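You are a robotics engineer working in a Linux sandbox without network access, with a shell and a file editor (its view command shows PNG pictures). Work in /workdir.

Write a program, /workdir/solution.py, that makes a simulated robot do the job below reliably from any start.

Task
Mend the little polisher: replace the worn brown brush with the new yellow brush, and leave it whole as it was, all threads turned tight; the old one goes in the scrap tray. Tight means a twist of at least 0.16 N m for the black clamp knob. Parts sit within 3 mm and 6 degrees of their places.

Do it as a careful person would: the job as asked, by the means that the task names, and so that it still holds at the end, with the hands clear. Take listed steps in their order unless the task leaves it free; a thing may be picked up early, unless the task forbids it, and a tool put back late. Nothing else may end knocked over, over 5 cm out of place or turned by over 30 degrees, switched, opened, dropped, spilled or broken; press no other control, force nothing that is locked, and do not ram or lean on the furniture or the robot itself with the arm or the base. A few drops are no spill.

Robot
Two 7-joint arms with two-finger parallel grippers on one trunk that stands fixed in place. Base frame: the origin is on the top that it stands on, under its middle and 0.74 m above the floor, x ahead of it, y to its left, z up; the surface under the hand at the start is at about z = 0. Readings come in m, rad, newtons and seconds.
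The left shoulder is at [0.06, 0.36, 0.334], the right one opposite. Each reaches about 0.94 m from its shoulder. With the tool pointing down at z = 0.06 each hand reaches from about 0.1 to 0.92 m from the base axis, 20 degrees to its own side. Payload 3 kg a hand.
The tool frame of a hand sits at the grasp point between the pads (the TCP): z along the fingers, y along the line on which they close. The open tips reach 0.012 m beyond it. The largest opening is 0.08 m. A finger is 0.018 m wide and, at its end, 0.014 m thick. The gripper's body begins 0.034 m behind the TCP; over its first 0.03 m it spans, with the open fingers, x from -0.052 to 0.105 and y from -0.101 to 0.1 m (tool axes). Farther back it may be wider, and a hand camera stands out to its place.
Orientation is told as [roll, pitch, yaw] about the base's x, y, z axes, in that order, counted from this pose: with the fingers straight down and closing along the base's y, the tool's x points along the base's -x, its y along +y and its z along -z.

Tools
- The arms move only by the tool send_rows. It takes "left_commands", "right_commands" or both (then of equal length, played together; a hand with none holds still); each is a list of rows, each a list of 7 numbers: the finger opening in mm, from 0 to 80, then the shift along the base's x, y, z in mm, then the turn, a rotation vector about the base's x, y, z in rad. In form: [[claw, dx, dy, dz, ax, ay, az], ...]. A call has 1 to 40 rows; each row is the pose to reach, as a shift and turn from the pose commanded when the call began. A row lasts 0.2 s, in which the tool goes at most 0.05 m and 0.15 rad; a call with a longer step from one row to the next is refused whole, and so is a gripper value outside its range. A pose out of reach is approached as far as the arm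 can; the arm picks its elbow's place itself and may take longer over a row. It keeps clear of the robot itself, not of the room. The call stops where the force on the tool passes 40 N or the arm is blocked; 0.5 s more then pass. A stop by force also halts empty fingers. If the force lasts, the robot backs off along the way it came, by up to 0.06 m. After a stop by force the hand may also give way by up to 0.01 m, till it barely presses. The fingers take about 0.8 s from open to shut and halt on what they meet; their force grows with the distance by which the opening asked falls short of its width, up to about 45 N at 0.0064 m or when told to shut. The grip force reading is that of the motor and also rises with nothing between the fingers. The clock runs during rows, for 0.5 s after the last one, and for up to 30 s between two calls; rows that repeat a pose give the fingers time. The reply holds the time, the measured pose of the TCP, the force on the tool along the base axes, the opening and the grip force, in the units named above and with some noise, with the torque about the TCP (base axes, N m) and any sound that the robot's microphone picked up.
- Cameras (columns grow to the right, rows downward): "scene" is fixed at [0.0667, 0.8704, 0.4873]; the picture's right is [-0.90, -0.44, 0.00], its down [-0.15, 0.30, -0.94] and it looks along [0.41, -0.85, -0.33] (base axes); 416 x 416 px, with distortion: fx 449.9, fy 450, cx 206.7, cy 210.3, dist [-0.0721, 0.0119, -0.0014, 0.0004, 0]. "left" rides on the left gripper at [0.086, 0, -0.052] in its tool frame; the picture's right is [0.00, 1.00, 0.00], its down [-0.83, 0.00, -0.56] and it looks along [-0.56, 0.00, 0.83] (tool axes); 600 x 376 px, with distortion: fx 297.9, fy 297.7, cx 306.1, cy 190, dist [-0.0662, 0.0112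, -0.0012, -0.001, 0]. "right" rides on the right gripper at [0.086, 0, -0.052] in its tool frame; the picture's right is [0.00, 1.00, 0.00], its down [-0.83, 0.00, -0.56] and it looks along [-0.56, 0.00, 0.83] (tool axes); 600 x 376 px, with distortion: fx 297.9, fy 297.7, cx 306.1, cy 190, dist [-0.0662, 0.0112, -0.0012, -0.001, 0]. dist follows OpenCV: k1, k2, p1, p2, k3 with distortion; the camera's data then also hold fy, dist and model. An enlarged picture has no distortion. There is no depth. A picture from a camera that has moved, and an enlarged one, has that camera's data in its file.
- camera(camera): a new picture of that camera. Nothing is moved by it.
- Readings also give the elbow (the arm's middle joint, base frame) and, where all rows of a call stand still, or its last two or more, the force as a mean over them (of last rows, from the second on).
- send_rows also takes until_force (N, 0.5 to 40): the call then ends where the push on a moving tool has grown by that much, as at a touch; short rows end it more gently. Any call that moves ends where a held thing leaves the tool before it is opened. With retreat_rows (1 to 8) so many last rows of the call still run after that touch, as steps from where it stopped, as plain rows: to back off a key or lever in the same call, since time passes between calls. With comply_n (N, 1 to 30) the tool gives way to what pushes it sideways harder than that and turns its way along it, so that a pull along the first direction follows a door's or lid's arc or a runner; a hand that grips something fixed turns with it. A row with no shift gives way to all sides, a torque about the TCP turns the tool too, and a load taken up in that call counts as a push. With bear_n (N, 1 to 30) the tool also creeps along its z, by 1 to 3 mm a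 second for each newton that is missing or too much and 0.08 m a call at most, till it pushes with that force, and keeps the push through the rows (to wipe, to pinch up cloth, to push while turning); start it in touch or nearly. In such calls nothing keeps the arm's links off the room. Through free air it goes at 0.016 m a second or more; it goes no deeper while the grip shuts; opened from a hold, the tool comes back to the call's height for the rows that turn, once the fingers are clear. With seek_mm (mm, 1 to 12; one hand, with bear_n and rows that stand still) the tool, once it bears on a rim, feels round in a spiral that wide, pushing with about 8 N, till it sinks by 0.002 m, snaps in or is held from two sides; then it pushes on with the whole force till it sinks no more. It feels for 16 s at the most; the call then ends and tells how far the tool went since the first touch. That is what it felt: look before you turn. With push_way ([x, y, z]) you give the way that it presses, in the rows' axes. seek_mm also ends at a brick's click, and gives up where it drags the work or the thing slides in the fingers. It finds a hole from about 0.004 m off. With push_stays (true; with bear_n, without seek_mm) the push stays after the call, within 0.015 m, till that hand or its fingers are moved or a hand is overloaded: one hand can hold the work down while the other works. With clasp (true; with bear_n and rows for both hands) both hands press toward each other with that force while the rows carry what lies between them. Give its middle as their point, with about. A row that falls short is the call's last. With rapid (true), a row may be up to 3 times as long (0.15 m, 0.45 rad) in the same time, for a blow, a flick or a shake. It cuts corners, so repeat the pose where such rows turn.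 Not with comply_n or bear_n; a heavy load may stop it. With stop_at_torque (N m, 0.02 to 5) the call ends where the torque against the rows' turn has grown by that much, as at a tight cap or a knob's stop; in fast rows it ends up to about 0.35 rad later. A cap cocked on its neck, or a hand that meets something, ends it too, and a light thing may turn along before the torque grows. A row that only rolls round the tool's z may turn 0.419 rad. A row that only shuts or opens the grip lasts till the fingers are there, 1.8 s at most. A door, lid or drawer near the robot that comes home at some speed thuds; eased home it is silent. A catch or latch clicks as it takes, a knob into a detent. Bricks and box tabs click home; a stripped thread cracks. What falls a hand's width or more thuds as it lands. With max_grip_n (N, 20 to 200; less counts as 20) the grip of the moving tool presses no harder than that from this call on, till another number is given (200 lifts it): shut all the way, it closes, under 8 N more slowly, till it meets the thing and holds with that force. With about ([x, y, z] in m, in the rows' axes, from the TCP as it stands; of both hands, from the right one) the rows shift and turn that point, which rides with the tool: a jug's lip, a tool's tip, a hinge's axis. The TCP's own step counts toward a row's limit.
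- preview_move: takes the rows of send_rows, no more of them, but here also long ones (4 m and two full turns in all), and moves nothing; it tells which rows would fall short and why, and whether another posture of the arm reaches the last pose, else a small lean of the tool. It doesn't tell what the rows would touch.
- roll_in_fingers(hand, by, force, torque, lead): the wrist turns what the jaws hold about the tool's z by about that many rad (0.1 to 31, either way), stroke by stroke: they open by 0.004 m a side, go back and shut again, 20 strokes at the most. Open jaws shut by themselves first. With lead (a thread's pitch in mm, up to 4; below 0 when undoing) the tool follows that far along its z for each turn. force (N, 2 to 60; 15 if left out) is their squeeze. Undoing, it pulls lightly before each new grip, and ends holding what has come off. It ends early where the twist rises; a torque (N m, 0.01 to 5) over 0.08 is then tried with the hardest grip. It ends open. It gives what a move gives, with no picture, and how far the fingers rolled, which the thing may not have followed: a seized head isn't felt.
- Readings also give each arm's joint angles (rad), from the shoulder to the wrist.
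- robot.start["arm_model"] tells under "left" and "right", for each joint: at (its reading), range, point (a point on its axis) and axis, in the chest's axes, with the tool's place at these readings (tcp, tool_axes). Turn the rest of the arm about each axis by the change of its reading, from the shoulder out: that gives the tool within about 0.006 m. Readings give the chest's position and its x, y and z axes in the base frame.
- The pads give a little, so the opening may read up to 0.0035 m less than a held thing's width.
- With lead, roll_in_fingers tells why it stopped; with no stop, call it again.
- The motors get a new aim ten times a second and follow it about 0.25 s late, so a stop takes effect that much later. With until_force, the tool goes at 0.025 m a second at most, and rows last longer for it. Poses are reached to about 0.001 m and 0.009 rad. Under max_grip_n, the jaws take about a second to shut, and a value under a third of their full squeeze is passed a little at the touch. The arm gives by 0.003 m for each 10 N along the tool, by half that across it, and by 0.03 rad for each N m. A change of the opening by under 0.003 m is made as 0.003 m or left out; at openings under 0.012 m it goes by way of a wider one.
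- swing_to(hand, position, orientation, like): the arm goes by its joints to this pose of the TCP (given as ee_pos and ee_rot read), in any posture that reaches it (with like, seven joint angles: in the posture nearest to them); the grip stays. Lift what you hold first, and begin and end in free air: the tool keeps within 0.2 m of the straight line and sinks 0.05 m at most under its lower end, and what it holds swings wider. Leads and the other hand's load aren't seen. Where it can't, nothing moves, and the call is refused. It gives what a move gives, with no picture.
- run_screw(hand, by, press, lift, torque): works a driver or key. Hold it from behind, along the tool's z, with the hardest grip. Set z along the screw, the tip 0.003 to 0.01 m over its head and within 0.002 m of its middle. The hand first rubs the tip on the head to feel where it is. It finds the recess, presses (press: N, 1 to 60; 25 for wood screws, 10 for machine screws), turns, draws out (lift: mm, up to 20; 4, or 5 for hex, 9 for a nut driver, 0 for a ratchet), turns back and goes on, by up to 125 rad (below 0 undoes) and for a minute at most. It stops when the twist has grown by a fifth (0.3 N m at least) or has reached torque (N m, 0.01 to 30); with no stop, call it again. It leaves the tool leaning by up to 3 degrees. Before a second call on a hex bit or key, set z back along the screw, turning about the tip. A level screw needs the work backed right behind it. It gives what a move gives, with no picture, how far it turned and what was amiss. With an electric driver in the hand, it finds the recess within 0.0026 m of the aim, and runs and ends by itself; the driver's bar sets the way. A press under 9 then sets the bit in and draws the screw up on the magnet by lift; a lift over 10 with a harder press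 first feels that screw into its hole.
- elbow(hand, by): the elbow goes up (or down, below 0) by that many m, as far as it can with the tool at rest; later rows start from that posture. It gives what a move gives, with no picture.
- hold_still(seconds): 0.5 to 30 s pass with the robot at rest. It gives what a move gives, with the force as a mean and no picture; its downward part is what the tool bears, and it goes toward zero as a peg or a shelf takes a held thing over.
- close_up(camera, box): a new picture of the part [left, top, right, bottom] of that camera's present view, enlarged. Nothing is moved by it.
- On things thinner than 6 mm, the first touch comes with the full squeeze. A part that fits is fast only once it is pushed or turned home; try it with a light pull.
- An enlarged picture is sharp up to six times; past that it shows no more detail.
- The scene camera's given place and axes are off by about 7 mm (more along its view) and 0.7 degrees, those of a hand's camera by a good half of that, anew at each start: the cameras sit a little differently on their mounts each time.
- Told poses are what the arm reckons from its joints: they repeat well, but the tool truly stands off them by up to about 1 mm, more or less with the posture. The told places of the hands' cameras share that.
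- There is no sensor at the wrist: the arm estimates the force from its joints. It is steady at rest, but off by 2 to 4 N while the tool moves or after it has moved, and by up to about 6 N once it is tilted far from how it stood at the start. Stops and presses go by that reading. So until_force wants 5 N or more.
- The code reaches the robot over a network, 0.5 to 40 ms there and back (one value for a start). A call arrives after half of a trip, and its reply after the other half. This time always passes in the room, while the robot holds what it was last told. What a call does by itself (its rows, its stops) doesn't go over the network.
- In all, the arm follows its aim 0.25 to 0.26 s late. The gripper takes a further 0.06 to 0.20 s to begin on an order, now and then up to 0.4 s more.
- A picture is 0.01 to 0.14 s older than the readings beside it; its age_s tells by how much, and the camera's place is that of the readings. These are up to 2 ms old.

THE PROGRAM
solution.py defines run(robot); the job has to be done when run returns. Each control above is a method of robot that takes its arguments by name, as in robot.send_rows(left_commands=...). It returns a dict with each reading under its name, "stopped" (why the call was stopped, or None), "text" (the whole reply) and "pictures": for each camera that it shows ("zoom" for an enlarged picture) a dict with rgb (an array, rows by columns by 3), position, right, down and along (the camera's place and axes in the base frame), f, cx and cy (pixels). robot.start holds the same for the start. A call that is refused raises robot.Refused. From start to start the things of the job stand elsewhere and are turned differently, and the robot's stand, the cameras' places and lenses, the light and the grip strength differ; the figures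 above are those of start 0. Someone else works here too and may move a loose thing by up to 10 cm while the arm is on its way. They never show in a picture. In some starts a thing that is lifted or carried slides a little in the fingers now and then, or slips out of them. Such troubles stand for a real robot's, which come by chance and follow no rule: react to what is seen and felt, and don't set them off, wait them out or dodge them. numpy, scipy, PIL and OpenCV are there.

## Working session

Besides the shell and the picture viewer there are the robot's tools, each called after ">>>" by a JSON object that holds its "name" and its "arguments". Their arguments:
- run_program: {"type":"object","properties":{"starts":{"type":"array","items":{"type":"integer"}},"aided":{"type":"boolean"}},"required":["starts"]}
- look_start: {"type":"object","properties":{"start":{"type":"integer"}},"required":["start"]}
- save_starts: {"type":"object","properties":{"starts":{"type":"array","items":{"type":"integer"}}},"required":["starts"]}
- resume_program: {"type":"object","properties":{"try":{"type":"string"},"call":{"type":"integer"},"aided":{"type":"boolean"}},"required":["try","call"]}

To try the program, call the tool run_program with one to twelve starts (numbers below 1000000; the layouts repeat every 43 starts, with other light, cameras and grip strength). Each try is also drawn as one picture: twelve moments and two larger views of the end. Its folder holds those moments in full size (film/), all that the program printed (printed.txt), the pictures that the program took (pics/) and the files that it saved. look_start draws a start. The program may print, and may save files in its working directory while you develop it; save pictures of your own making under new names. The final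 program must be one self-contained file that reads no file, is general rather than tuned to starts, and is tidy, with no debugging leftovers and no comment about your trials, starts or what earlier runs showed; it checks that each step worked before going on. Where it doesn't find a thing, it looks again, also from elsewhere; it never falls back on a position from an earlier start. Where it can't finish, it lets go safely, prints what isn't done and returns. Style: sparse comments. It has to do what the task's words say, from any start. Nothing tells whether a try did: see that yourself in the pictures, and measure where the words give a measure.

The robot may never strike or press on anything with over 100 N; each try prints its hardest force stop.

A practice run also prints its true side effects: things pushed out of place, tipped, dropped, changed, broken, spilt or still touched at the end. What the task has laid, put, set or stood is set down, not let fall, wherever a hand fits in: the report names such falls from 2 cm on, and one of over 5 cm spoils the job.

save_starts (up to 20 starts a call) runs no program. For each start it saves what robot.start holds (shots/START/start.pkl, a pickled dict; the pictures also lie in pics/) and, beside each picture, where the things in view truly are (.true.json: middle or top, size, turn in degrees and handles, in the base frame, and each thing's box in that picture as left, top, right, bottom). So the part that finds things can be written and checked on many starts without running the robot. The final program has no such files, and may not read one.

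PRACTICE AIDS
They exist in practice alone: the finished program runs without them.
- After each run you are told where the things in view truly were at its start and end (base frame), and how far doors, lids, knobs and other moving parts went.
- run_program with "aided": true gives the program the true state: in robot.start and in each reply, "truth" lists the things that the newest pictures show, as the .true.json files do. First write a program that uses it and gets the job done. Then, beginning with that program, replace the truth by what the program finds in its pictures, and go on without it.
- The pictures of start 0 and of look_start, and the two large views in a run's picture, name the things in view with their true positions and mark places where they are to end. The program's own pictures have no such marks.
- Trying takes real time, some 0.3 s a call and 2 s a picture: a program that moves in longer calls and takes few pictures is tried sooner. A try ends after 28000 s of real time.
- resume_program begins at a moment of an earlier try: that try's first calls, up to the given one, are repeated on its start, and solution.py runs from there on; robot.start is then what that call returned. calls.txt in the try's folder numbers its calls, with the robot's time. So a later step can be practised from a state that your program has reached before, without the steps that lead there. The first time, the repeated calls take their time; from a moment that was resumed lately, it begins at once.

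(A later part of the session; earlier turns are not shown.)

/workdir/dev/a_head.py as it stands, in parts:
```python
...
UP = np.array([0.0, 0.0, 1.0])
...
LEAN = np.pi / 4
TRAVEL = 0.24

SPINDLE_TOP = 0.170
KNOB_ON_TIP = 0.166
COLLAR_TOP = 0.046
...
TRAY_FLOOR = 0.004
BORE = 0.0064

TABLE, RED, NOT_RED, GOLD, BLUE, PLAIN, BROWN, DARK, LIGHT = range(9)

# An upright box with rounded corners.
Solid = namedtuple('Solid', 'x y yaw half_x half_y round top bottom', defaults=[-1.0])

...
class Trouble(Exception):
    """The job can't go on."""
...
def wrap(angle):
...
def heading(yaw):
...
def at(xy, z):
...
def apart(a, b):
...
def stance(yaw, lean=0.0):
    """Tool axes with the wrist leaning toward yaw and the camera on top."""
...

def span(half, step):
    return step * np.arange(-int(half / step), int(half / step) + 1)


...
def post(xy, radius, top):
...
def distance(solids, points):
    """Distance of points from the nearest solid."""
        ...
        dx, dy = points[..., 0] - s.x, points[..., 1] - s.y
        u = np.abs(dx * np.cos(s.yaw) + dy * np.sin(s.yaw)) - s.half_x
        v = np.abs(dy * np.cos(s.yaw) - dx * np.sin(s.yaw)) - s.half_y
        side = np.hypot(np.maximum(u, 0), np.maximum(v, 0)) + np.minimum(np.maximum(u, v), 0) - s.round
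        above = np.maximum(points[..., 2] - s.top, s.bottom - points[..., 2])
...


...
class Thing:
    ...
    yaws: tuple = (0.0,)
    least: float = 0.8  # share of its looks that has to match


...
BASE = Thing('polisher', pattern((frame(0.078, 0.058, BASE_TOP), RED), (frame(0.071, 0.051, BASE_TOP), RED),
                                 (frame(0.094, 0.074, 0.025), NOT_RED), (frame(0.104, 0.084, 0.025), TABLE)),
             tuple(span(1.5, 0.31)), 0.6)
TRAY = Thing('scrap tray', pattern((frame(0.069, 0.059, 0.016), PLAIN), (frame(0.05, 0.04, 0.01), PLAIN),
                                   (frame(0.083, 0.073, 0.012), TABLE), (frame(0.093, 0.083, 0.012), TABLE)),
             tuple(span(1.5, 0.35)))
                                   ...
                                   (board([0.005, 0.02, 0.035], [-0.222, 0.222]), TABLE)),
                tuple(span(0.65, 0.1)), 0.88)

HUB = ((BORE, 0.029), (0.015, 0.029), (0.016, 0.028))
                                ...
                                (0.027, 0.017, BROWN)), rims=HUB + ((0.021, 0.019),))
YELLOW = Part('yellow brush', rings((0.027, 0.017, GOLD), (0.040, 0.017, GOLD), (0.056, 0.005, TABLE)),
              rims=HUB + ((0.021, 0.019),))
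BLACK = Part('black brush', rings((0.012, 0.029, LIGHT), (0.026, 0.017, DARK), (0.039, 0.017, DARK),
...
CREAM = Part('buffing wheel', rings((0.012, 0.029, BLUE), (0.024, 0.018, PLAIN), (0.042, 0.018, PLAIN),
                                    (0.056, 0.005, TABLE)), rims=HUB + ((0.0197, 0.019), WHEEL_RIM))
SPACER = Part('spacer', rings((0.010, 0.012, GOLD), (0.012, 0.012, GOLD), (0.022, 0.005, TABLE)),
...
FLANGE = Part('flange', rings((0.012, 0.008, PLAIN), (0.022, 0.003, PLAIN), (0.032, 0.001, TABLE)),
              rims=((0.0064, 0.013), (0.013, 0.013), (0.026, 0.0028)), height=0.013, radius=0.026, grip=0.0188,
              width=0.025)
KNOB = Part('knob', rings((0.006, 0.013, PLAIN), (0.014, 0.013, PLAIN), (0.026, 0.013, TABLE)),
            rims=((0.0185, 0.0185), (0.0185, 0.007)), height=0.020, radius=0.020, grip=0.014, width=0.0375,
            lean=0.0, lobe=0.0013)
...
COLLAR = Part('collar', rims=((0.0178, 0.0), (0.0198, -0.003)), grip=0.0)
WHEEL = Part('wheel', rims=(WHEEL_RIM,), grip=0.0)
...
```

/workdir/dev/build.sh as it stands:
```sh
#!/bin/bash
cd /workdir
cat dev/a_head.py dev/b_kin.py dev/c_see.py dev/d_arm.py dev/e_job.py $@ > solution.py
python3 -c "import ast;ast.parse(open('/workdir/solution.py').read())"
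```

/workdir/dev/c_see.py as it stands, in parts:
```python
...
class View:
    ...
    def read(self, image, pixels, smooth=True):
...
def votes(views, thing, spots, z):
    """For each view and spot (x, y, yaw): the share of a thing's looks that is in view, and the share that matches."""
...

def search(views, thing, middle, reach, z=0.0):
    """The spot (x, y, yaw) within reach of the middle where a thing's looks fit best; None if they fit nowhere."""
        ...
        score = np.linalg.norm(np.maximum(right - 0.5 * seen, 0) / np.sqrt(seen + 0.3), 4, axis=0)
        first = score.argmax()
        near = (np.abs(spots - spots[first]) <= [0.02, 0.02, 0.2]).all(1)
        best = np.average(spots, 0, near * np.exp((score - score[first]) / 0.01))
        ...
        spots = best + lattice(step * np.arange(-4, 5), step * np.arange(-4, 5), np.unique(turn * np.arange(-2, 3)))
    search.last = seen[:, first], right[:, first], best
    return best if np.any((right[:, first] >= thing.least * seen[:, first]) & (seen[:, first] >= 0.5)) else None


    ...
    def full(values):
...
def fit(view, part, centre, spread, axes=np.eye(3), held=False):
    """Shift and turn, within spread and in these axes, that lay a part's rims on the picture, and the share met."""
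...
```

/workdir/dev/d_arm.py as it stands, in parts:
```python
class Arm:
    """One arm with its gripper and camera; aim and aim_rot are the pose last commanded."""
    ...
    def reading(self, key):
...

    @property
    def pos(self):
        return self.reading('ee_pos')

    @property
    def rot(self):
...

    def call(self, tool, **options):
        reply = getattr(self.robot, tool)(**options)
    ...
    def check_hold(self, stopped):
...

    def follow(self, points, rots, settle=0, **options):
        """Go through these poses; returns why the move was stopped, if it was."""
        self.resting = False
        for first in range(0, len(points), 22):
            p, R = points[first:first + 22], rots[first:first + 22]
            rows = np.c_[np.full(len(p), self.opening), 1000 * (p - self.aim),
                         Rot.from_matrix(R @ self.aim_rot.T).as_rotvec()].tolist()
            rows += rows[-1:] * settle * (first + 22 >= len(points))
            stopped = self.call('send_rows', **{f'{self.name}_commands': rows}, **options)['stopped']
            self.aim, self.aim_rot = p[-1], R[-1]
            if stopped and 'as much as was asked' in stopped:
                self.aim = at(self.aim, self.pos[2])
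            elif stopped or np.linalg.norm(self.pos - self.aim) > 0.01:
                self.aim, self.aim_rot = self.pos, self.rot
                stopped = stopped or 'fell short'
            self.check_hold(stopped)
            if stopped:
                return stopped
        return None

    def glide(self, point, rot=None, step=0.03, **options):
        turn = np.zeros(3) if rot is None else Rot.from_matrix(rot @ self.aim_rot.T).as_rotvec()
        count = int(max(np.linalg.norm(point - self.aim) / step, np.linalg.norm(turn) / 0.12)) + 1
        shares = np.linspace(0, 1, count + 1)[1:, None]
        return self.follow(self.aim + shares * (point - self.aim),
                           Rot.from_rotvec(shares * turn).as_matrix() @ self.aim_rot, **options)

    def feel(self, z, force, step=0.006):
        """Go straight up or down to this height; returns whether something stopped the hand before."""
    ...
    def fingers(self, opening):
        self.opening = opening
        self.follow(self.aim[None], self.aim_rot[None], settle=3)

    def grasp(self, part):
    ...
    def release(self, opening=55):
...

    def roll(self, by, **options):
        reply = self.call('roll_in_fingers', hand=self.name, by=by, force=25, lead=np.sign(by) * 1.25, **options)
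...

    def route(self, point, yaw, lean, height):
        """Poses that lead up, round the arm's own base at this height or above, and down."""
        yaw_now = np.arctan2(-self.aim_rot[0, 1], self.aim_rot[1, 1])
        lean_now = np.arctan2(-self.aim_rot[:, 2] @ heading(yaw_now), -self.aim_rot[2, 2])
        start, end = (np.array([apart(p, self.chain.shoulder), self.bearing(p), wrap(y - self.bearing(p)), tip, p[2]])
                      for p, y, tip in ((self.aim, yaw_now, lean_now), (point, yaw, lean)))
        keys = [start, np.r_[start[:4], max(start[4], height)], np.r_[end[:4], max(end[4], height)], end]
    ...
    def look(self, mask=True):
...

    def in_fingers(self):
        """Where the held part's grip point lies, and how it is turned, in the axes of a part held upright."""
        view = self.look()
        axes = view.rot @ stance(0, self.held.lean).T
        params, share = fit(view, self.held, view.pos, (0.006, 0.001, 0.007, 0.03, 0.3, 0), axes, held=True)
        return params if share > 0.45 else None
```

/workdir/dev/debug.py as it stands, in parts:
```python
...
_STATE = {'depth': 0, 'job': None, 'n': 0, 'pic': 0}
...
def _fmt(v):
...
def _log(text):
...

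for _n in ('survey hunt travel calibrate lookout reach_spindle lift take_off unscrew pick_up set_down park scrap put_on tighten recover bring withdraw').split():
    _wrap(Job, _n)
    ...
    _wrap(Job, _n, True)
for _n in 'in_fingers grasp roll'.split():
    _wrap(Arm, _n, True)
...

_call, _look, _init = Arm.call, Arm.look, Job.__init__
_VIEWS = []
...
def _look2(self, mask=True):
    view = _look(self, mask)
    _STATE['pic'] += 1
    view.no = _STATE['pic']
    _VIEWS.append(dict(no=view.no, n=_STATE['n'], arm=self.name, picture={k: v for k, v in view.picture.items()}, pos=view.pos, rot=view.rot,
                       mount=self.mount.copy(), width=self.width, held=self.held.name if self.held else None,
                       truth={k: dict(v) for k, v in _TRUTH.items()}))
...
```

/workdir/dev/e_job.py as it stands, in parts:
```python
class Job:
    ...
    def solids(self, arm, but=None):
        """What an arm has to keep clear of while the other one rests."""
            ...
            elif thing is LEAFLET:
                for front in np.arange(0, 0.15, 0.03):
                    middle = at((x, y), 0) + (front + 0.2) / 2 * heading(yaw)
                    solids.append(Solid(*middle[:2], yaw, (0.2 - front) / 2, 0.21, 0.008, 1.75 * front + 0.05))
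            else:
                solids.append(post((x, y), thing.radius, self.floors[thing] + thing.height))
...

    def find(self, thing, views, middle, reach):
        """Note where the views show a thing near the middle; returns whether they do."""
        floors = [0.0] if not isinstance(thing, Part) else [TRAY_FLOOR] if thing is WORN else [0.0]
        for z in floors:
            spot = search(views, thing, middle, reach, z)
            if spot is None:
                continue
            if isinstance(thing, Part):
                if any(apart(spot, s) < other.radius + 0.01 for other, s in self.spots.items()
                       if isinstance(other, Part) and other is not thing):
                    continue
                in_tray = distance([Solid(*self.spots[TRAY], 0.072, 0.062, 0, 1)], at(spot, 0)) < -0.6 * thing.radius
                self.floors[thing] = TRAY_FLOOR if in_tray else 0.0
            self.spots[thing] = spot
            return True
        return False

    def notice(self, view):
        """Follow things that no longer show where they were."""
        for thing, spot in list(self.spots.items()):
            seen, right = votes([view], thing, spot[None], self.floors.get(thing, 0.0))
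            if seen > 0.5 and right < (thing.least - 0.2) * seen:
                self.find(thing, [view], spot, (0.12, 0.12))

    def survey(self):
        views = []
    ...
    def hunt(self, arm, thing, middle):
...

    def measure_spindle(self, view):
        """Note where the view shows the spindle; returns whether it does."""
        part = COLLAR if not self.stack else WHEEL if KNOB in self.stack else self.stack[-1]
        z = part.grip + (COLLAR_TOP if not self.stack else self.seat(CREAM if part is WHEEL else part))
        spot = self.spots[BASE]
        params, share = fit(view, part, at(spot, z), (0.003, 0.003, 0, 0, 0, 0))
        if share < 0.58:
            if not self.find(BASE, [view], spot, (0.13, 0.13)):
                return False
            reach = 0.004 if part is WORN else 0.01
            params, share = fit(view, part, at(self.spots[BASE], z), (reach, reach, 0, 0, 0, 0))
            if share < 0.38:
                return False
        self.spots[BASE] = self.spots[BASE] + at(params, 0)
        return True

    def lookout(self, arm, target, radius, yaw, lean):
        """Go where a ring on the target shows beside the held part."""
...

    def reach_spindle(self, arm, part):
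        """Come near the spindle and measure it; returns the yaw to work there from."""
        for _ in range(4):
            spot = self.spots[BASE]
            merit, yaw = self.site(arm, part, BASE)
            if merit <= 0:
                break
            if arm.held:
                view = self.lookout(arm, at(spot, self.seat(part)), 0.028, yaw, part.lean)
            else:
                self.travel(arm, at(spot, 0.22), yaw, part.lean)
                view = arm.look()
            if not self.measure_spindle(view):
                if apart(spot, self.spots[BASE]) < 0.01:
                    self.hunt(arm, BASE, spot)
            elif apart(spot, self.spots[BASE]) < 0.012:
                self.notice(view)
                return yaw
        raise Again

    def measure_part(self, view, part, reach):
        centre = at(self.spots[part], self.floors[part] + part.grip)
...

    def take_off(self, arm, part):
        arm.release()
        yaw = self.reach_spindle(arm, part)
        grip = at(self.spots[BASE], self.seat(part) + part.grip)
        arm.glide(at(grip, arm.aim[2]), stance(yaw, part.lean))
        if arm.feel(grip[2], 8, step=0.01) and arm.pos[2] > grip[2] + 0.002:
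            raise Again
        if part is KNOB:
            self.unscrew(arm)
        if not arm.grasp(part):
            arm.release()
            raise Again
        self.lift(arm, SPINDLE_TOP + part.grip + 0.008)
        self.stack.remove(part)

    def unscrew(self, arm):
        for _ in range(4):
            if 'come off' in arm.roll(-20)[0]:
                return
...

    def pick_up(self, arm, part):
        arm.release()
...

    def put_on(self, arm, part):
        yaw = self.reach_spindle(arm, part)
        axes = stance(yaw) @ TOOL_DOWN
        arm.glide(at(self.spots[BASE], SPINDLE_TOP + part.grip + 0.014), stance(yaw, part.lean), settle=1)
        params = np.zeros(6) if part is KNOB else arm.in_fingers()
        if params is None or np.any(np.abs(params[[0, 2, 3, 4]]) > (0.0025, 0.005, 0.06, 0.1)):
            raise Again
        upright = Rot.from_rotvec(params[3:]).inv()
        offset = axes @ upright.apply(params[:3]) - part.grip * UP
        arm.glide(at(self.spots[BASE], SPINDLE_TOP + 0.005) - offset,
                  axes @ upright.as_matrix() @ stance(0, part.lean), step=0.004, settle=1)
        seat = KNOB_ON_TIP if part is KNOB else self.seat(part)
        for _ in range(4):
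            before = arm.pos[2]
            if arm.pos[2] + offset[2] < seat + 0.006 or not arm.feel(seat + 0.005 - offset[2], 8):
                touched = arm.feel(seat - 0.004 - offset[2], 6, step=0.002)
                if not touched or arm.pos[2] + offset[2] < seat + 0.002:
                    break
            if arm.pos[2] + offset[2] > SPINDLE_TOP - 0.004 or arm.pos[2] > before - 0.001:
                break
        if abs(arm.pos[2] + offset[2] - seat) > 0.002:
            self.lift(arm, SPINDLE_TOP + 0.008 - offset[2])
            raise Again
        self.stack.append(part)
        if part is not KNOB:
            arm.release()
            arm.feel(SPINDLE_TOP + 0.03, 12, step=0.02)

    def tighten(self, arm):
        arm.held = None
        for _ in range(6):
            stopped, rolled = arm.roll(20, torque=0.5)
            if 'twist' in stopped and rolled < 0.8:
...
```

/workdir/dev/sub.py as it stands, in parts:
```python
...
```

```bash
cd /workdir && python3 - <<'EOF'
exec(open('/workdir/dev/sub.py').read())
# --- head
sub('a_head.py','TRAVEL = 0.24','TRAVEL = 0.22')
sub('a_head.py','BORE = 0.0064','BORE = 0.0064\nPITCH = 0.00125')
sub('a_head.py',"""# An upright box with rounded corners.
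Solid = namedtuple('Solid', 'x y yaw half_x half_y round top bottom', defaults=[-1.0])""",
"""# An upright box with rounded corners, whose faces along x may lean inward.
Solid = namedtuple('Solid', 'x y yaw half_x half_y round top bottom taper', defaults=[-1.0, 0.0])""")
sub('a_head.py',"""        u = np.abs(dx * np.cos(s.yaw) + dy * np.sin(s.yaw)) - s.half_x
""","""        u = np.abs(dx * np.cos(s.yaw) + dy * np.sin(s.yaw)) - s.half_x
        u = (u + s.taper * points[..., 2]) / np.hypot(1, s.taper)
""")
sub('a_head.py',"""    least: float = 0.8  # share of its looks that has to match
""","""    least: float = 0.85  # share of its looks that has to match
    shown: float = 0.75  # share that has to be in view
""")
sub('a_head.py',"tuple(span(1.5, 0.31)), 0.6)","tuple(span(1.5, 0.31)), least=0.65)")
sub('a_head.py',"tuple(span(0.65, 0.1)), 0.88)","tuple(span(0.65, 0.1)), least=0.88, shown=0.5)")
sub('a_head.py',"""(0.056, 0.005, TABLE)),
              rims=HUB + ((0.021, 0.019),))""","""(0.056, 0.005, TABLE)),
              least=0.78, rims=HUB + ((0.021, 0.019),))""")
sub('a_head.py',"(0.056, 0.005, TABLE)), rims=HUB + ((0.0197","(0.056, 0.005, TABLE)), least=0.78, rims=HUB + ((0.0197")
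# --- see
sub('c_see.py',"def search(views, thing, middle, reach, z=0.0):","def search(views, thing, middle, reach, z=0.0, taken=()):")
sub('c_see.py',"""        first = score.argmax()
""","""        score *= distance(taken, spots * [1, 1, 0]) > 0
        first = score.argmax()
""")
sub('c_see.py',"""    search.last = seen[:, first], right[:, first], best
    return best if np.any((right[:, first] >= thing.least * seen[:, first]) & (seen[:, first] >= 0.5)) else None
""","""    seen, right = seen[:, first], right[:, first]
    return best if score[first] > 0 and np.any((right >= thing.least * seen) & (seen >= thing.shown)) else None
""")
# --- arm
between('d_arm.py','    def follow(','    def feel(','''    def follow(self, points, rots, settle=0, **options):
        """Go through these poses; returns why the move was stopped, if it was."""
        self.resting = False
        for first in range(0, len(points), 22):
            p, R = points[first:first + 22], rots[first:first + 22]
            rows = np.c_[np.full(len(p), self.opening), 1000 * (p - self.aim),
                         Rot.from_matrix(R @ self.aim_rot.T).as_rotvec()].tolist()
            rows += rows[-1:] * settle * (first + 22 >= len(points))
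            stopped = self.call('send_rows', **{f'{self.name}_commands': rows}, **options)['stopped']
            self.aim, self.aim_rot = p[-1], R[-1]
            if stopped and 'as much as was asked' in stopped:
                self.aim = at(self.aim, self.pos[2])
            elif stopped or np.linalg.norm(self.pos - self.aim) > 0.006 or turn_between(self.aim_rot, self.rot) > 0.04:
                self.aim, self.aim_rot = self.pos, self.rot
                stopped = stopped or 'fell short'
            self.check_hold(stopped)
            if stopped:
                return stopped
        return None

    def glide(self, point, rot=None, step=0.03, swivel=0.12, **options):
        turn = np.zeros(3) if rot is None else Rot.from_matrix(rot @ self.aim_rot.T).as_rotvec()
        count = int(max(np.linalg.norm(point - self.aim) / step, np.linalg.norm(turn) / swivel)) + 1
        shares = np.linspace(0, 1, count + 1)[1:, None]
        return self.follow(self.aim + shares * (point - self.aim),
                           Rot.from_rotvec(shares * turn).as_matrix() @ self.aim_rot, **options)

''')
sub('a_head.py','def span(','''def turn_between(a, b):
    return Rot.from_matrix(a @ b.T).magnitude()


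def span(''')
sub('d_arm.py',"""        self.opening = opening
        self.follow(self.aim[None], self.aim_rot[None], settle=3)
""","""        if abs(opening - self.opening) > 1:
            self.opening = opening
            self.follow(self.aim[None], self.aim_rot[None], settle=1)
""")
sub('d_arm.py',"""    def call(self, tool""","""    @property
    def yaw(self):
        return np.arctan2(-self.aim_rot[0, 1], self.aim_rot[1, 1])

    def call(self, tool""")
between('d_arm.py','    def roll(','    def route(','''    def spin(self, centre, angle):
        """Turn the knob anticlockwise by about this angle, in long strokes that follow its thread."""
        way, middle, height, turned = np.sign(angle), self.yaw, self.aim[2], 0.0
        for _ in range(30):
            self.release(50)
            self.glide(at(centre, height + PITCH * turned / (2 * np.pi)))
            self.glide(self.aim, stance(middle - 1.4 * way), swivel=0.4, settle=1)
            if not self.grasp(KNOB):
                self.release()
                raise Again
            begin = wrap(self.yaw - middle)
            stroke = way * min(1.4 - way * begin, abs(angle - turned))
            stopped = self.glide(self.aim + PITCH * stroke / (2 * np.pi) * UP, stance(middle + begin + stroke),
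                                 swivel=0.4, settle=1, **({} if way > 0 else {'stop_at_torque': 0.3}))
            turned += wrap(self.yaw - middle) - begin
            if abs(angle - turned) < 0.5 or stopped not in (None, 'fell short'):
                break
        self.release(50)
        self.glide(self.aim, stance(middle - 0.6 * way), swivel=0.4, settle=1)

    def roll(self, by, **options):
        reply = self.call('roll_in_fingers', hand=self.name, by=by, force=25, lead=np.sign(by) * 1000 * PITCH, **options)
        self.aim, self.aim_rot, self.opening = self.pos, self.rot, 1000 * self.width
        return reply['stopped'] or '', abs(reply['fingers rolled'])

    def seek(self):
        """Feel round for the way down."""
        self.call('send_rows', **{f'{self.name}_commands': [[self.opening, 0, 0, 0, 0, 0, 0]] * 2},
                  bear_n=6, seek_mm=4, push_way=[0, 0, -1])
        self.aim, self.aim_rot = self.pos, self.rot

''')
sub('d_arm.py',"""        yaw_now = np.arctan2(-self.aim_rot[0, 1], self.aim_rot[1, 1])
        lean_now = np.arctan2(-self.aim_rot[:, 2] @ heading(yaw_now), -self.aim_rot[2, 2])""",
"""        lean_now = np.arctan2(-self.aim_rot[:, 2] @ heading(self.yaw), -self.aim_rot[2, 2])""")
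sub('d_arm.py',"((self.aim, yaw_now, lean_now)","((self.aim, self.yaw, lean_now)")
between('d_arm.py','    def in_fingers(',None,'''    def in_fingers(self):
        """How far the held part lies off the TCP toward the wrist; None if it has slid or tipped in the fingers."""
        view = self.look()
        axes = view.rot @ stance(0, self.held.lean).T
        level, share = fit(view, self.held, view.pos, (0.005, 0.001, 0, 0, 0, 0), axes, held=True)
        loose, better = fit(view, self.held, view.pos, (0.006, 0.001, 0.007, 0, 0.3, 0), axes, held=True)
        moved = better > share + 0.1 and (abs(loose[2]) > 0.003 or abs(loose[4]) > 0.06)
        return None if moved or share < 0.4 or abs(level[0]) > 0.0025 else level[0]


''')
# --- job
sub('e_job.py',"""                for front in np.arange(0, 0.15, 0.03):
                    middle = at((x, y), 0) + (front + 0.2) / 2 * heading(yaw)
                    solids.append(Solid(*middle[:2], yaw, (0.2 - front) / 2, 0.21, 0.008, 1.75 * front + 0.05))
""","""                ridge = at((x, y), 0) + 0.17 * heading(yaw)
                solids.append(Solid(*ridge[:2], yaw, 0.17, 0.21, 0.008, 0.29, taper=0.577))
""")
between('e_job.py','    def find(','    def survey(','''    def find(self, thing, views, middle, reach):
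        """Note where the views show a thing near the middle; returns whether they do."""
        if not isinstance(thing, Part):
            spot = search(views, thing, middle, reach)
        else:
            taken = [post(s, p.radius + 0.01, 1) for p, s in self.spots.items() if isinstance(p, Part) and p is not thing]
            spot = search(views, thing, middle, reach, self.floors.get(thing, 0.0), taken)
            if spot is not None:
                in_tray = distance([Solid(*self.spots[TRAY], 0.072, 0.062, 0, 1)], at(spot, 0)) < -0.6 * thing.radius
                self.floors[thing] = TRAY_FLOOR if in_tray else 0.0
        if spot is not None:
            self.spots[thing] = spot
        return spot is not None

    def notice(self, view):
        """Follow things that no longer show where they were."""
        for thing, spot in list(self.spots.items()):
            seen, right = np.ravel(votes([view], thing, spot[None], self.floors.get(thing, 0.0)))
            if seen > 0.9 and right < (thing.least - 0.2) * seen:
                self.find(thing, [view], spot, (0.12, 0.12))

''')
between('e_job.py','    def measure_spindle(','    def lookout(','''    def measure_spindle(self, view):
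        """Note where the view shows the spindle; returns whether it does."""
        part = COLLAR if not self.stack else WHEEL if KNOB in self.stack else self.stack[-1]
        z = part.grip + (COLLAR_TOP if not self.stack else self.seat(CREAM if part is WHEEL else part))
        spot = self.spots[BASE]
        params, share = fit(view, part, at(spot, z), (0.003, 0.003, 0, 0, 0, 0))
        seen = search([view], BASE, spot, (0.13, 0.13))
        if seen is not None and (share < 0.38 or share < 0.6 and apart(seen, spot) > 0.01):
            spot = seen
            params, share = fit(view, part, at(spot, z), (0.008, 0.008, 0, 0, 0, 0))
        if share > 0.38:
            self.spots[BASE] = spot + at(params, 0)
        return share > 0.38

''')
between('e_job.py','    def reach_spindle(','    def measure_part(','''    def reach_spindle(self, arm, part):
        """Come near the spindle and measure it; returns the yaw to work there from."""
        for _ in range(4):
            spot = self.spots[BASE]
            merit, yaw = self.site(arm, part, BASE)
            if merit <= 0:
                break
            if arm.held:
                view = self.lookout(arm, at(spot, self.seat(part)), 0.028, yaw, part.lean)
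            else:
                self.travel(arm, at(spot, TRAVEL), self.site(arm, FLANGE, BASE)[1] if part is KNOB else yaw, LEAN)
                view = arm.look()
            if not self.measure_spindle(view):
                self.hunt(arm, BASE, spot)
            elif apart(spot, self.spots[BASE]) < 0.012:
                self.notice(view)
                return yaw
        raise Again

''')
between('e_job.py','    def take_off(','    def pick_up(','''    def take_off(self, arm, part):
        arm.release()
        yaw = self.reach_spindle(arm, part)
        grip = at(self.spots[BASE], self.seat(part) + part.grip)
        self.travel(arm, at(grip, TRAVEL), yaw, part.lean)
        if arm.feel(grip[2], 8, step=0.01) and arm.pos[2] > grip[2] + 0.002:
            raise Again
        if part is KNOB:
            arm.spin(grip, 36)
            if not any('come off' in arm.roll(-12)[0] for _ in range(8)):
                raise Trouble("the knob doesn't come off")
        if not arm.grasp(part):
            arm.release()
            raise Again
        self.lift(arm, SPINDLE_TOP + part.grip + 0.008)
        self.stack.remove(part)

''')
between('e_job.py','    def put_on(','    def tighten(','''    def put_on(self, arm, part):
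        yaw = self.reach_spindle(arm, part)
        clear = SPINDLE_TOP + part.grip + 0.008
        arm.glide(at(self.spots[BASE], clear), stance(yaw, part.lean), settle=1)
        offset = 0.0 if part is KNOB else arm.in_fingers()
        if offset is None:
            raise Again
        arm.glide(at(self.spots[BASE], clear - 0.003) - offset * heading(yaw), step=0.004, settle=1)
        seat = part.grip + (KNOB_ON_TIP if part is KNOB else self.seat(part))
        for _ in range(4):
            if part is KNOB or not arm.feel(seat + 0.005, 8):
                arm.feel(seat - 0.004, 6, step=0.002)
            if arm.pos[2] < seat + 0.002:
                break
            if part is KNOB:
                arm.seek()
            else:
                arm.glide(arm.pos + at(arm.pos - arm.aim, 0) / 2)
        if not -0.003 < arm.pos[2] - seat < (0.002 if part is KNOB else 0.005):
            self.lift(arm, clear)
            raise Again
        arm.release()
        self.stack.append(part)
        if part is not KNOB:
            arm.feel(SPINDLE_TOP + 0.02, 12, step=0.02)

''')
sub('e_job.py',"""        arm.held = None
        for _ in range(6):
            stopped, rolled = arm.roll(20, torque=0.5)""","""        arm.spin(self.spots[BASE], -30)
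        for _ in range(10):
            stopped, rolled = arm.roll(15, torque=0.5)""")
sub('debug.py','take_off unscrew pick_up','take_off pick_up')
sub('debug.py',"'in_fingers grasp roll'","'in_fingers grasp roll spin seek'")
sub('debug.py',"""    _STATE['pic'] += 1
""","""    _STATE['pic'] += 1
    if np.linalg.norm(self.pos - self.aim) > 0.001 or turn_between(self.rot, self.aim_rot) > 0.012:
        _log(f'  [off aim {_fmt(1000 * (self.pos - self.aim))} {turn_between(self.rot, self.aim_rot):.3f}]')
""")
sub('debug.py',"""_call, _look, _init = Arm.call""","""_follow = Arm.follow


def _follow2(self, points, rots, settle=0, **options):
    out = _follow(self, points, rots, settle, **options)
    if out == 'fell short':
        _log(f'  [fell short {self.name} at {_fmt(self.pos)} yaw {self.yaw:.2f} wanted {_fmt(points[-1])} rot {turn_between(self.rot, rots[-1]):.2f} q {_fmt(self.reading("joint angles"))} {self.state["text"][-200:]!r}]')
    return out


Arm.follow = _follow2
_call, _look, _init = Arm.call""")
EOF
cat > /tmp/t6.py <<'EOF'
exec(open('/workdir/dev/off.py').read())
for r in sys.argv[1:]:
    for n,w in views(r).items():
        if not w['held'] or w['held']=='knob' or w['pos'][2]>0.23: continue
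        v=mk(w); h=PARTS[w['held']]; axes=v.rot@stance(0,h.lean).T
        a,s=fit(v,h,v.pos,(0.005,0.001,0,0,0,0),axes,held=True)
        b,t=fit(v,h,v.pos,(0.006,0.001,0.007,0,0.3,0),axes,held=True)
        print(r[4:],n,h.name[:6],a[:2]*1000,round(s,2),b[:3]*1000,round(np.degrees(b[4]),1),round(t,2))
EOF
python3 /tmp/t6.py 015_start9 016_start3 016_start20 | sed 's/np.float64//g'; dev/build.sh; python3 /tmp/plan.py | cut -c1-130 | sed -n '1p;4p;7p;35p;38p;43p'
```

```text
start9 26 worn b [ 0.9 -0.1] 0.66 [ 0.77 -0.1   0.12] -1.2 0.76
start9 31 yellow [-0.1  -0.07] 0.74 [-0.13 -0.07 -0.18] -0.6 0.8
start9 33 yellow [-0.07 -0.05] 0.74 [-0.08 -0.06 -0.37] -0.9 0.82
start9 36 spacer [-0.17  0.02] 0.67 [-0.95 -0.04  2.06] -0.2 0.72
start3 34 worn b [-0.27  0.  ] 0.69 [-0.25  0.03 -0.51] -0.8 0.77
start3 39 yellow [-0.75 -0.08] 0.62 [-0.84 -0.07  0.07] -0.5 0.65
start3 41 yellow [-0.83 -0.11] 0.76 [-0.92 -0.11  0.03] -0.6 0.82
start3 44 spacer [0.15 0.15] 0.62 [0.07 0.1  0.9 ] 0.5 0.68
start3 46 spacer [0.19 0.2 ] 0.63 [ 0.22  0.31 -0.65] -0.6 0.63
start3 50 spacer [0.34 0.18] 0.65 [ 0.47  0.18 -0.45] 0.2 0.64
start3 52 spacer [0.3  0.08] 0.57 [ 0.29  0.23 -0.92] -0.9 0.59
start3 56 spacer [-0.94  0.16] 0.62 [-1.8   0.06 -0.07] -2.7 0.59
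start3 58 spacer [-1.    0.18] 0.6 [-2.2  -0.07  2.84] -1.6 0.69
start3 61 black  [ 0.29 -0.07] 0.67 [ 0.06 -0.1   0.67] -0.3 0.78
start3 63 black  [ 0.24 -0.14] 0.68 [ 0.1  -0.13  0.34] -0.6 0.77
start3 66 buffin [ 0.58 -0.05] 0.71 [ 0.48 -0.03  0.14] -0.4 0.69
start3 68 buffin [ 0.57 -0.11] 0.67 [ 0.53 -0.1   0.1 ] -0.1 0.67
start3 71 flange [ 0.23 -0.02] 0.73 [ 0.16  0.   -0.2 ] -0.7 0.78
start3 73 flange [ 0.18 -0.02] 0.8 [ 0.22  0.   -0.41] -0.2 0.81
start20 28 worn b [-0.09 -0.06] 0.68 [-0.2  -0.06  0.11] -0.8 0.79
start20 33 yellow [ 0.13 -0.05] 0.56 [-0.05 -0.06  0.38] -0.7 0.67
start20 35 yellow [ 0.13 -0.03] 0.68 [-0.05 -0.03  0.47] -0.7 0.82
start20 38 spacer [-0.17 -0.  ] 0.67 [-0.02 -0.03 -0.47] 0.2 0.69
start20 40 spacer [-0.2  -0.03] 0.58 [-0.15 -0.04 -0.44] -0.2 0.58
start20 44 spacer [ 0.37 -0.13] 0.68 [ 0.27 -0.12  0.48] 0.1 0.66
start20 46 spacer [ 0.35 -0.09] 0.57 [ 0.19 -0.1   0.64] -0.2 0.61
start20 49 black  [ 0.16 -0.02] 0.68 [-0.02 -0.03  0.41] -0.7 0.78
start20 51 black  [0.13 0.  ] 0.67 [-0.06 -0.    0.5 ] -0.7 0.81
start20 54 buffin [-0.31  0.02] 0.64 [-0.45  0.01  0.35] -0.7 0.73
start20 56 buffin [-0.26  0.01] 0.64 [-0.44  0.01  0.38] -0.6 0.7
start20 59 flange [-0.01 -0.05] 0.7 [-0.36 -0.01  0.91] -1.0 0.88
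start20 61 flange [-0.04  0.  ] 0.79 [-0.23  0.01  0.61] -0.3 0.83
 0 |knob  1.0( 0.0)  0.8( 0.0) |worn  1.7( 1.2)  1.5( 0.0) |tray  0.8( 0.0)  1.2(-1.8) |yel  0.3( 2.0)  0.3(-0.3)
 3 |knob  0.2( 0.0) -2.5( 0.0) |worn  1.6( 2.0)  0.6( 0.0) |tray  1.6(-0.3)  1.7(-1.3) |yel  0.3( 2.4)  0.8( 1.3)
 6 |knob  1.5( 0.0)  0.1( 0.0) |worn  1.7( 1.7)  1.4( 0.0) |tray  1.4( 0.0)  1.4(-1.5) |yel -1.0( 1.0)  0.1( 0.0)
34 |knob  0.0( 0.0)  1.3( 0.0) |worn  1.3( 0.3)  1.7(-1.5) |tray  0.6( 0.0)  0.9(-2.1) |yel  1.6(-2.2)  1.2( 0.6)
37 |knob  1.3(-0.3) -2.5( 0.0) |worn  1.5( 2.1)  0.6( 0.0) |tray  1.5( 0.6)  1.5(-0.1) |yel -4.6( 0.0)  0.2( 0.0)
42 |knob  1.4( 0.0)  0.2( 0.0) |worn  1.7( 1.5)  1.6( 0.0) |tray  1.2( 0.6)  1.4(-1.3) |yel -0.4( 1.8)  0.2(-0.3)
```

```bash
cd /workdir && dev/build.sh dev/debug.py && cat > dev/ev.py <<'EOF'
import sys,glob,re
for d in sorted(glob.glob(f'/workdir/runs/{sys.argv[1]}_start*')):
    print('==',d.split('/')[-1])
    try: L=open(d+'/log.txt').read().split('\n')
    except FileNotFoundError: continue
    last=None; n=0
    for l in L:
        if 'bring(' in l or 'tighten(' in l: last=l.strip()
        if re.search(r'raised|sound|-> False|hunt\(|recover\(|Traceback|in_fingers.*None|off aim|seek\(|right_up\(',l) or ('fell short' in l and 'pos' not in l and not re.search(r',0\.1[678]\d* *\] yaw',l)) or ('stop=' in l and 'changed by as much' not in l and 'come off' not in l and 'twist' not in l):
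            if 'raised' in l and not re.search(r'!! (put_on|pick_up|take_off|park|scrap|bring|tighten|survey|calibrate|recover|withdraw|right_up) ',l): continue
            n+=1
            if n>int(sys.argv[2] if len(sys.argv)>2 else 14): continue
            if last: print(last[:60]); last=None
            print(re.sub(r' +',' ',l)[:150])
    print(n,'events')
EOF
```

```text
(no output)
```

>>> {"name": "run_program", "arguments": {"starts": [37,42,6], "aided": true}}

```text
start 37: the program ran to its end; ended at 747 s after 406 calls; force stops 0; side effects: none; picture: runs/018_start37/film.png
truly, at the start (base frame, m): little polisher middle [0.213, -0.215, 0.085], turned -146.0 degrees; black shine brush middle [0.213, -0.215, 0.102], turned -146.0 degrees; cream buffing wheel middle [0.213, -0.215, 0.131], turned -146.0 degrees; steel flange middle [0.213, -0.215, 0.152], turned -146.0 degrees; black clamp knob middle [0.213, -0.215, 0.169], turned -146.0 degrees; worn brown brush middle [0.213, -0.215, 0.061], turned -146.0 degrees; scrap tray top [0.16, 0.035, 0.004], turned -90.0 degrees; polisher leaflet middle [0.486, -0.246, 0.133], turned -89.0 degrees; shoelace box middle [0.6, -0.68, 0.05], turned -97.0 degrees
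truly, at the end (base frame, m): little polisher middle [0.213, -0.215, 0.085], turned -146.0 degrees; new yellow brush middle [0.212, -0.215, 0.061], turned -172.0 degrees; black shine brush middle [0.212, -0.215, 0.102], turned -13.0 degrees; cream buffing wheel middle [0.213, -0.215, 0.131], turned -79.0 degrees; steel flange middle [0.213, -0.215, 0.152], turned -157.0 degrees; black clamp knob middle [0.213, -0.215, 0.169], turned -145.0 degrees; worn brown brush middle [0.158, 0.034, 0.019], turned 131.0 degrees; scrap tray top [0.16, 0.035, 0.004], turned -90.0 degrees
The polisher is mended.
calls 406 pics 57 time 747.0 cpu 11

start 42: the program ran to its end; ended at 705 s after 379 calls; force stops 0; side effects: none; picture: runs/018_start42/film.png
truly, at the start (base frame, m): little polisher middle [0.224, -0.081, 0.085], turned -109.0 degrees; new yellow brush middle [0.061, -0.2, 0.015], turned -167.0 degrees; black shine brush middle [0.224, -0.081, 0.102], turned -109.0 degrees; cream buffing wheel middle [0.224, -0.081, 0.131], turned -109.0 degrees; steel flange middle [0.224, -0.081, 0.152], turned -109.0 degrees; black clamp knob middle [0.224, -0.081, 0.169], turned -109.0 degrees; worn brown brush middle [0.224, -0.081, 0.061], turned -109.0 degrees; scrap tray top [0.26, 0.135, 0.004], turned -90.0 degrees; waterproofing spray can middle [0.71, 0.43, 0.095], turned -90.0 degrees; polisher leaflet middle [0.634, -0.11, 0.133], turned -92.0 degrees; leather grease tin middle [0.69, 0.32, 0.018], turned -60.0 degrees
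truly, at the end (base frame, m): little polisher middle [0.224, -0.081, 0.085], turned -110.0 degrees; new yellow brush middle [0.224, -0.081, 0.061], turned 177.0 degrees; black shine brush middle [0.224, -0.081, 0.102], turned -110.0 degrees; cream buffing wheel middle [0.224, -0.081, 0.131], turned -110.0 degrees; steel flange middle [0.224, -0.081, 0.152], turned -108.0 degrees; black clamp knob middle [0.224, -0.081, 0.169], turned 180.0 degrees; worn brown brush middle [0.258, 0.135, 0.019], turned -140.0 degrees; scrap tray top [0.26, 0.135, 0.004], turned -90.0 degrees
The polisher is mended.
calls 379 pics 57 time 704.8 cpu 10

start 6: the program ran to its end; ended at 402 s after 243 calls; force stops 0; side effects: none; picture: runs/018_start6/film.png
truly, at the start (base frame, m): little polisher middle [0.224, -0.098, 0.085], turned -89.0 degrees; new yellow brush middle [0.196, -0.321, 0.015], turned 80.0 degrees; black shine brush middle [0.224, -0.098, 0.102], turned -89.0 degrees; cream buffing wheel middle [0.224, -0.098, 0.131], turned -89.0 degrees; steel flange middle [0.224, -0.098, 0.152], turned -89.0 degrees; black clamp knob middle [0.224, -0.098, 0.169], turned -89.0 degrees; worn brown brush middle [0.224, -0.098, 0.061], turned -89.0 degrees; scrap tray top [0.26, 0.135, 0.004], turned -90.0 degrees; polisher leaflet middle [0.519, -0.207, 0.133], turned -100.0 degrees
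truly, at the end (base frame, m): little polisher middle [0.224, -0.098, 0.085], turned -89.0 degrees; new yellow brush middle [0.226, -0.398, 0.015], turned 79.0 degrees; brass spacer middle [0.4, 0.2, 0.006], turned -155.0 degrees; black shine brush middle [0.299, 0.324, 0.015], turned -121.0 degrees; cream buffing wheel middle [0.099, 0.098, 0.015], turned -126.0 degrees; steel flange middle [0.4, 0.099, 0.007], turned -64.0 degrees; black clamp knob middle [0.374, 0.0, 0.01], turned -105.0 degrees; worn brown brush middle [0.259, 0.138, 0.019], turned -161.0 degrees; scrap tray top [0.26, 0.135, 0.004], turned -90.0 degrees
Not done: the yellow brush can't be brought to its place
calls 233 pics 31 time 402.4 cpu 8
```

```bash
cd /workdir && python3 dev/ev.py 018
```

```text
== 018_start37
 58.9 #37 [off aim [-0.838 ,-0.0514,-0.6 ] 0.005]
360.0 #209 bring(yellow brush,polisher)
 396.8 #229 [send_rows right pos=[ 0.2122,-0.2151, 0.0801] F=[-1.3,-2.6, 0. ] w=0.0300 stop=stopped in row 4 (right hand): the force on the tool chang
402.8 #231 bring(spacer,polisher)
 425.2 #247 [send_rows right pos=[ 0.2132,-0.2144, 0.0919] F=[-1.6,-0.9, 0.8] w=0.0273 stop=stopped in row 5 (right hand): the force on the tool chang
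430.8 #249 bring(black brush,polisher)
 463.7 #267 [send_rows right pos=[ 0.2124,-0.2151, 0.1223] F=[-1.5,-0.1, 1.4] w=0.0311 stop=stopped in row 4 (right hand): the force on the tool chang
468.3 #269 bring(buffing wheel,polisher)
 493.9 #286 [send_rows right pos=[ 0.2134,-0.2152, 0.1496] F=[-1.8,-3.9, 0.6] w=0.0311 stop=stopped in row 5 (right hand): the force on the tool chang
497.1 #288 bring(flange,polisher)
 517.9 #304 [send_rows right pos=[ 0.2139,-0.2144, 0.1639] F=[-2.5,-0.2, 1.2] w=0.0235 stop=stopped in row 5 (right hand): the force on the tool chang
6 events
== 018_start42
340.0 #194 bring(yellow brush,polisher)
 380.7 #215 [send_rows right pos=[ 0.2238,-0.0821, 0.0799] F=[2.5,1.3,2. ] w=0.0309 stop=stopped in row 5 (right hand): the force on the tool changed 
512.7 #295 bring(knob,polisher)
 545.4 #311 [send_rows left pos=[ 0.225 ,-0.0803, 0.1787] F=[-0.1,-0.7,-1. ] w=0.0384 stop=stopped in row 2 (left hand): it sank and bears again, or i
 545.4 #311 seek(left) -> None cpu 0.0
3 events
== 018_start6
337.2 #193 bring(yellow brush,polisher)
 353.3 #203 grasp(right,yellow brush) -> False cpu 0.0
 354.6 #204 !! pick_up raised Again line 990
 357.2 #206 !! pick_up raised Again line 982
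 380.3 #213 !! pick_up raised Again line 829
 382.1 #215 !! pick_up raised Again line 829
 383.9 #217 !! pick_up raised Again line 829
 385.6 #219 !! pick_up raised Again line 829
 387.4 #221 !! pick_up raised Again line 829
 389.1 #223 !! pick_up raised Again line 829
 390.9 #225 !! pick_up raised Again line 829
 392.7 #227 !! pick_up raised Again line 829
 394.4 #229 !! pick_up raised Again line 829
 396.2 #231 !! pick_up raised Again line 829
 396.2 #231 !! bring raised Trouble the yellow brush can't be brought to its place line 1112
14 events
```

```bash
cd /workdir && cat > dev/lg.sh <<'EOF'
#!/bin/bash
awk -v a=$2 -v b=$3 '$1>=a && $1<=b' /workdir/runs/$1/log.txt | grep -v "${4:-^$}" | sed 's/  */ /g; s/ cpu [0-9.]*$//' | cut -c1-${5:-170}
EOF
chmod +x dev/lg.sh; sed -i "s/'changed by as much' not in l/'the force on the tool ch' not in l/" dev/ev.py; dev/lg.sh 018_start6 337 383 'fit(' 330; grep -h "spin(\| roll(" runs/018_start*/log.txt | sed 's/  */ /g' | cut -c1-100
```

```text
 337.2 #193 find(worn brush,(view28),[ 0.2594, 0.1384,-1.556 ],(0.0600,0.0600)) -> True spot=[0.2588,0.1382,0. ] err_mm=[-0.2 0.2]
 337.2 #193 set_down -> True
 337.2 #193 bring(yellow brush,polisher)
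 341.4 #195 choose(yellow brush,polisher) -> right
 341.4 #195 pick_up(right,yellow brush)
 342.5 #196 travel(right,[ 0.1949,-0.3219, 0.22 ],0.2757,0.7854)
 347.4 #198 find(yellow brush,(view29),[ 0.1949,-0.3219, 0. ],(0.1300,0.1300)) -> True spot=[ 0.1968,-0.3227, 0. ] err_mm=[ 0.8 -1.7]
 349.3 #200 measure_part(view30,yellow brush,0.0070) -> True spot=[ 0.1958,-0.3216, 0. ] err_mm=[-0.2 -0.6]
 353.3 #203 grasp(right,yellow brush) -> False
 354.6 #204 !! pick_up raised Again line 990
 354.6 #204 choose(yellow brush,polisher) -> right
 354.6 #204 pick_up(right,yellow brush)
 354.6 #204 travel(right,[ 0.1958,-0.3216, 0.22 ],0.2762,0.7854)
 357.2 #206 find(yellow brush,(view31),[ 0.1958,-0.3216, 0. ],(0.1300,0.1300)) -> True spot=[ 0.224 ,-0.3988, 0. ] err_mm=[-2. -0.8]
 357.2 #206 !! pick_up raised Again line 982
 361.2 #208 choose(yellow brush,polisher) -> left
 361.2 #208 pick_up(left,yellow brush)
 361.2 #208 travel(left,[ 0.224 ,-0.3988, 0.22 ],0.4421,0.7854)
 379.6 #212 [fell short left at [ 0.2244,-0.3986, 0.3882] yaw 0.44 wanted [ 0.224 ,-0.3988, 0.22 ] rot 0.01 q [0.752,0.888,0.836,0.986,0.166,1.3 ,1.719] "]\nleft joints allow a turn about the tool's z of: [5.585, -0.349]\nchest position: [-0.0, -0.0001, 0.3339]\nchest axes: [[1.0, 0.0, 0.0], [0.0, 1.0, 0.0], [0.0, 0.0, 1.0]]\nhe
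 380.3 #213 !! travel raised Again line 829
 380.3 #213 !! pick_up raised Again line 829
 380.3 #213 choose(yellow brush,polisher) -> left
 380.3 #213 pick_up(left,yellow brush)
 380.3 #213 travel(left,[ 0.224 ,-0.3988, 0.22 ],0.4421,0.7854)
 381.4 #214 [fell short left at [ 0.2242,-0.3987, 0.3882] yaw 0.44 wanted [ 0.224 ,-0.3988, 0.22 ] rot 0.00 q [0.752,0.888,0.834,0.986,0.166,1.302,1.719] "]\nleft joints allow a turn about the tool's z of: [5.585, -0.349]\nchest position: [-0.0, -0.0001, 0.3339]\nchest axes: [[1.0, 0.0, 0.0], [0.0, 1.0, 0.0], [0.0, 0.0, 1.0]]\nh
 382.1 #215 !! travel raised Again line 829
 382.1 #215 !! pick_up raised Again line 829
 382.1 #215 choose(yellow brush,polisher) -> left
 382.1 #215 pick_up(left,yellow brush)
 382.1 #215 travel(left,[ 0.224 ,-0.3988, 0.22 ],0.4421,0.7854)
 187.1 #129 spin(left,[ 0.2129,-0.2152, 0.173 ],36) -> None cpu 0.3
 202.4 #130 roll(left,-12) -> (it has come off its thread and is still held,1.9200) cpu 0.0
 653.4 #397 spin(left,[ 0.213 ,-0.2151, 0.6037],-30) -> None cpu 0.2
 713.6 #398 roll(left,15) -> (,8.0290) cpu 0.1
 735.2 #399 roll(left,15) -> (the twist at the wrist rose to the torque asked for,0.0170) cpu 0.0
 168.2 #112 spin(left,[ 0.2251,-0.0807, 0.173 ],36) -> None cpu 0.2
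 176.3 #113 roll(left,-12) -> (it has come off its thread and is still held,2.2690) cpu 0.0
 632.9 #370 spin(left,[ 0.2253,-0.0808, 1.2488],-30) -> None cpu 0.2
 679.2 #371 roll(left,15) -> (the twist at the wrist rose to the torque asked for,7.9240) cpu 0.1
 692.2 #372 roll(left,15) -> (the twist at the wrist rose to the torque asked for,0.1920) cpu 0.0
 164.7 #112 spin(left,[ 0.2244,-0.0987, 0.173 ],36) -> None cpu 0.2
 173.6 #113 roll(left,-12) -> (it has come off its thread and is still held,2.9670) cpu 0.0
```

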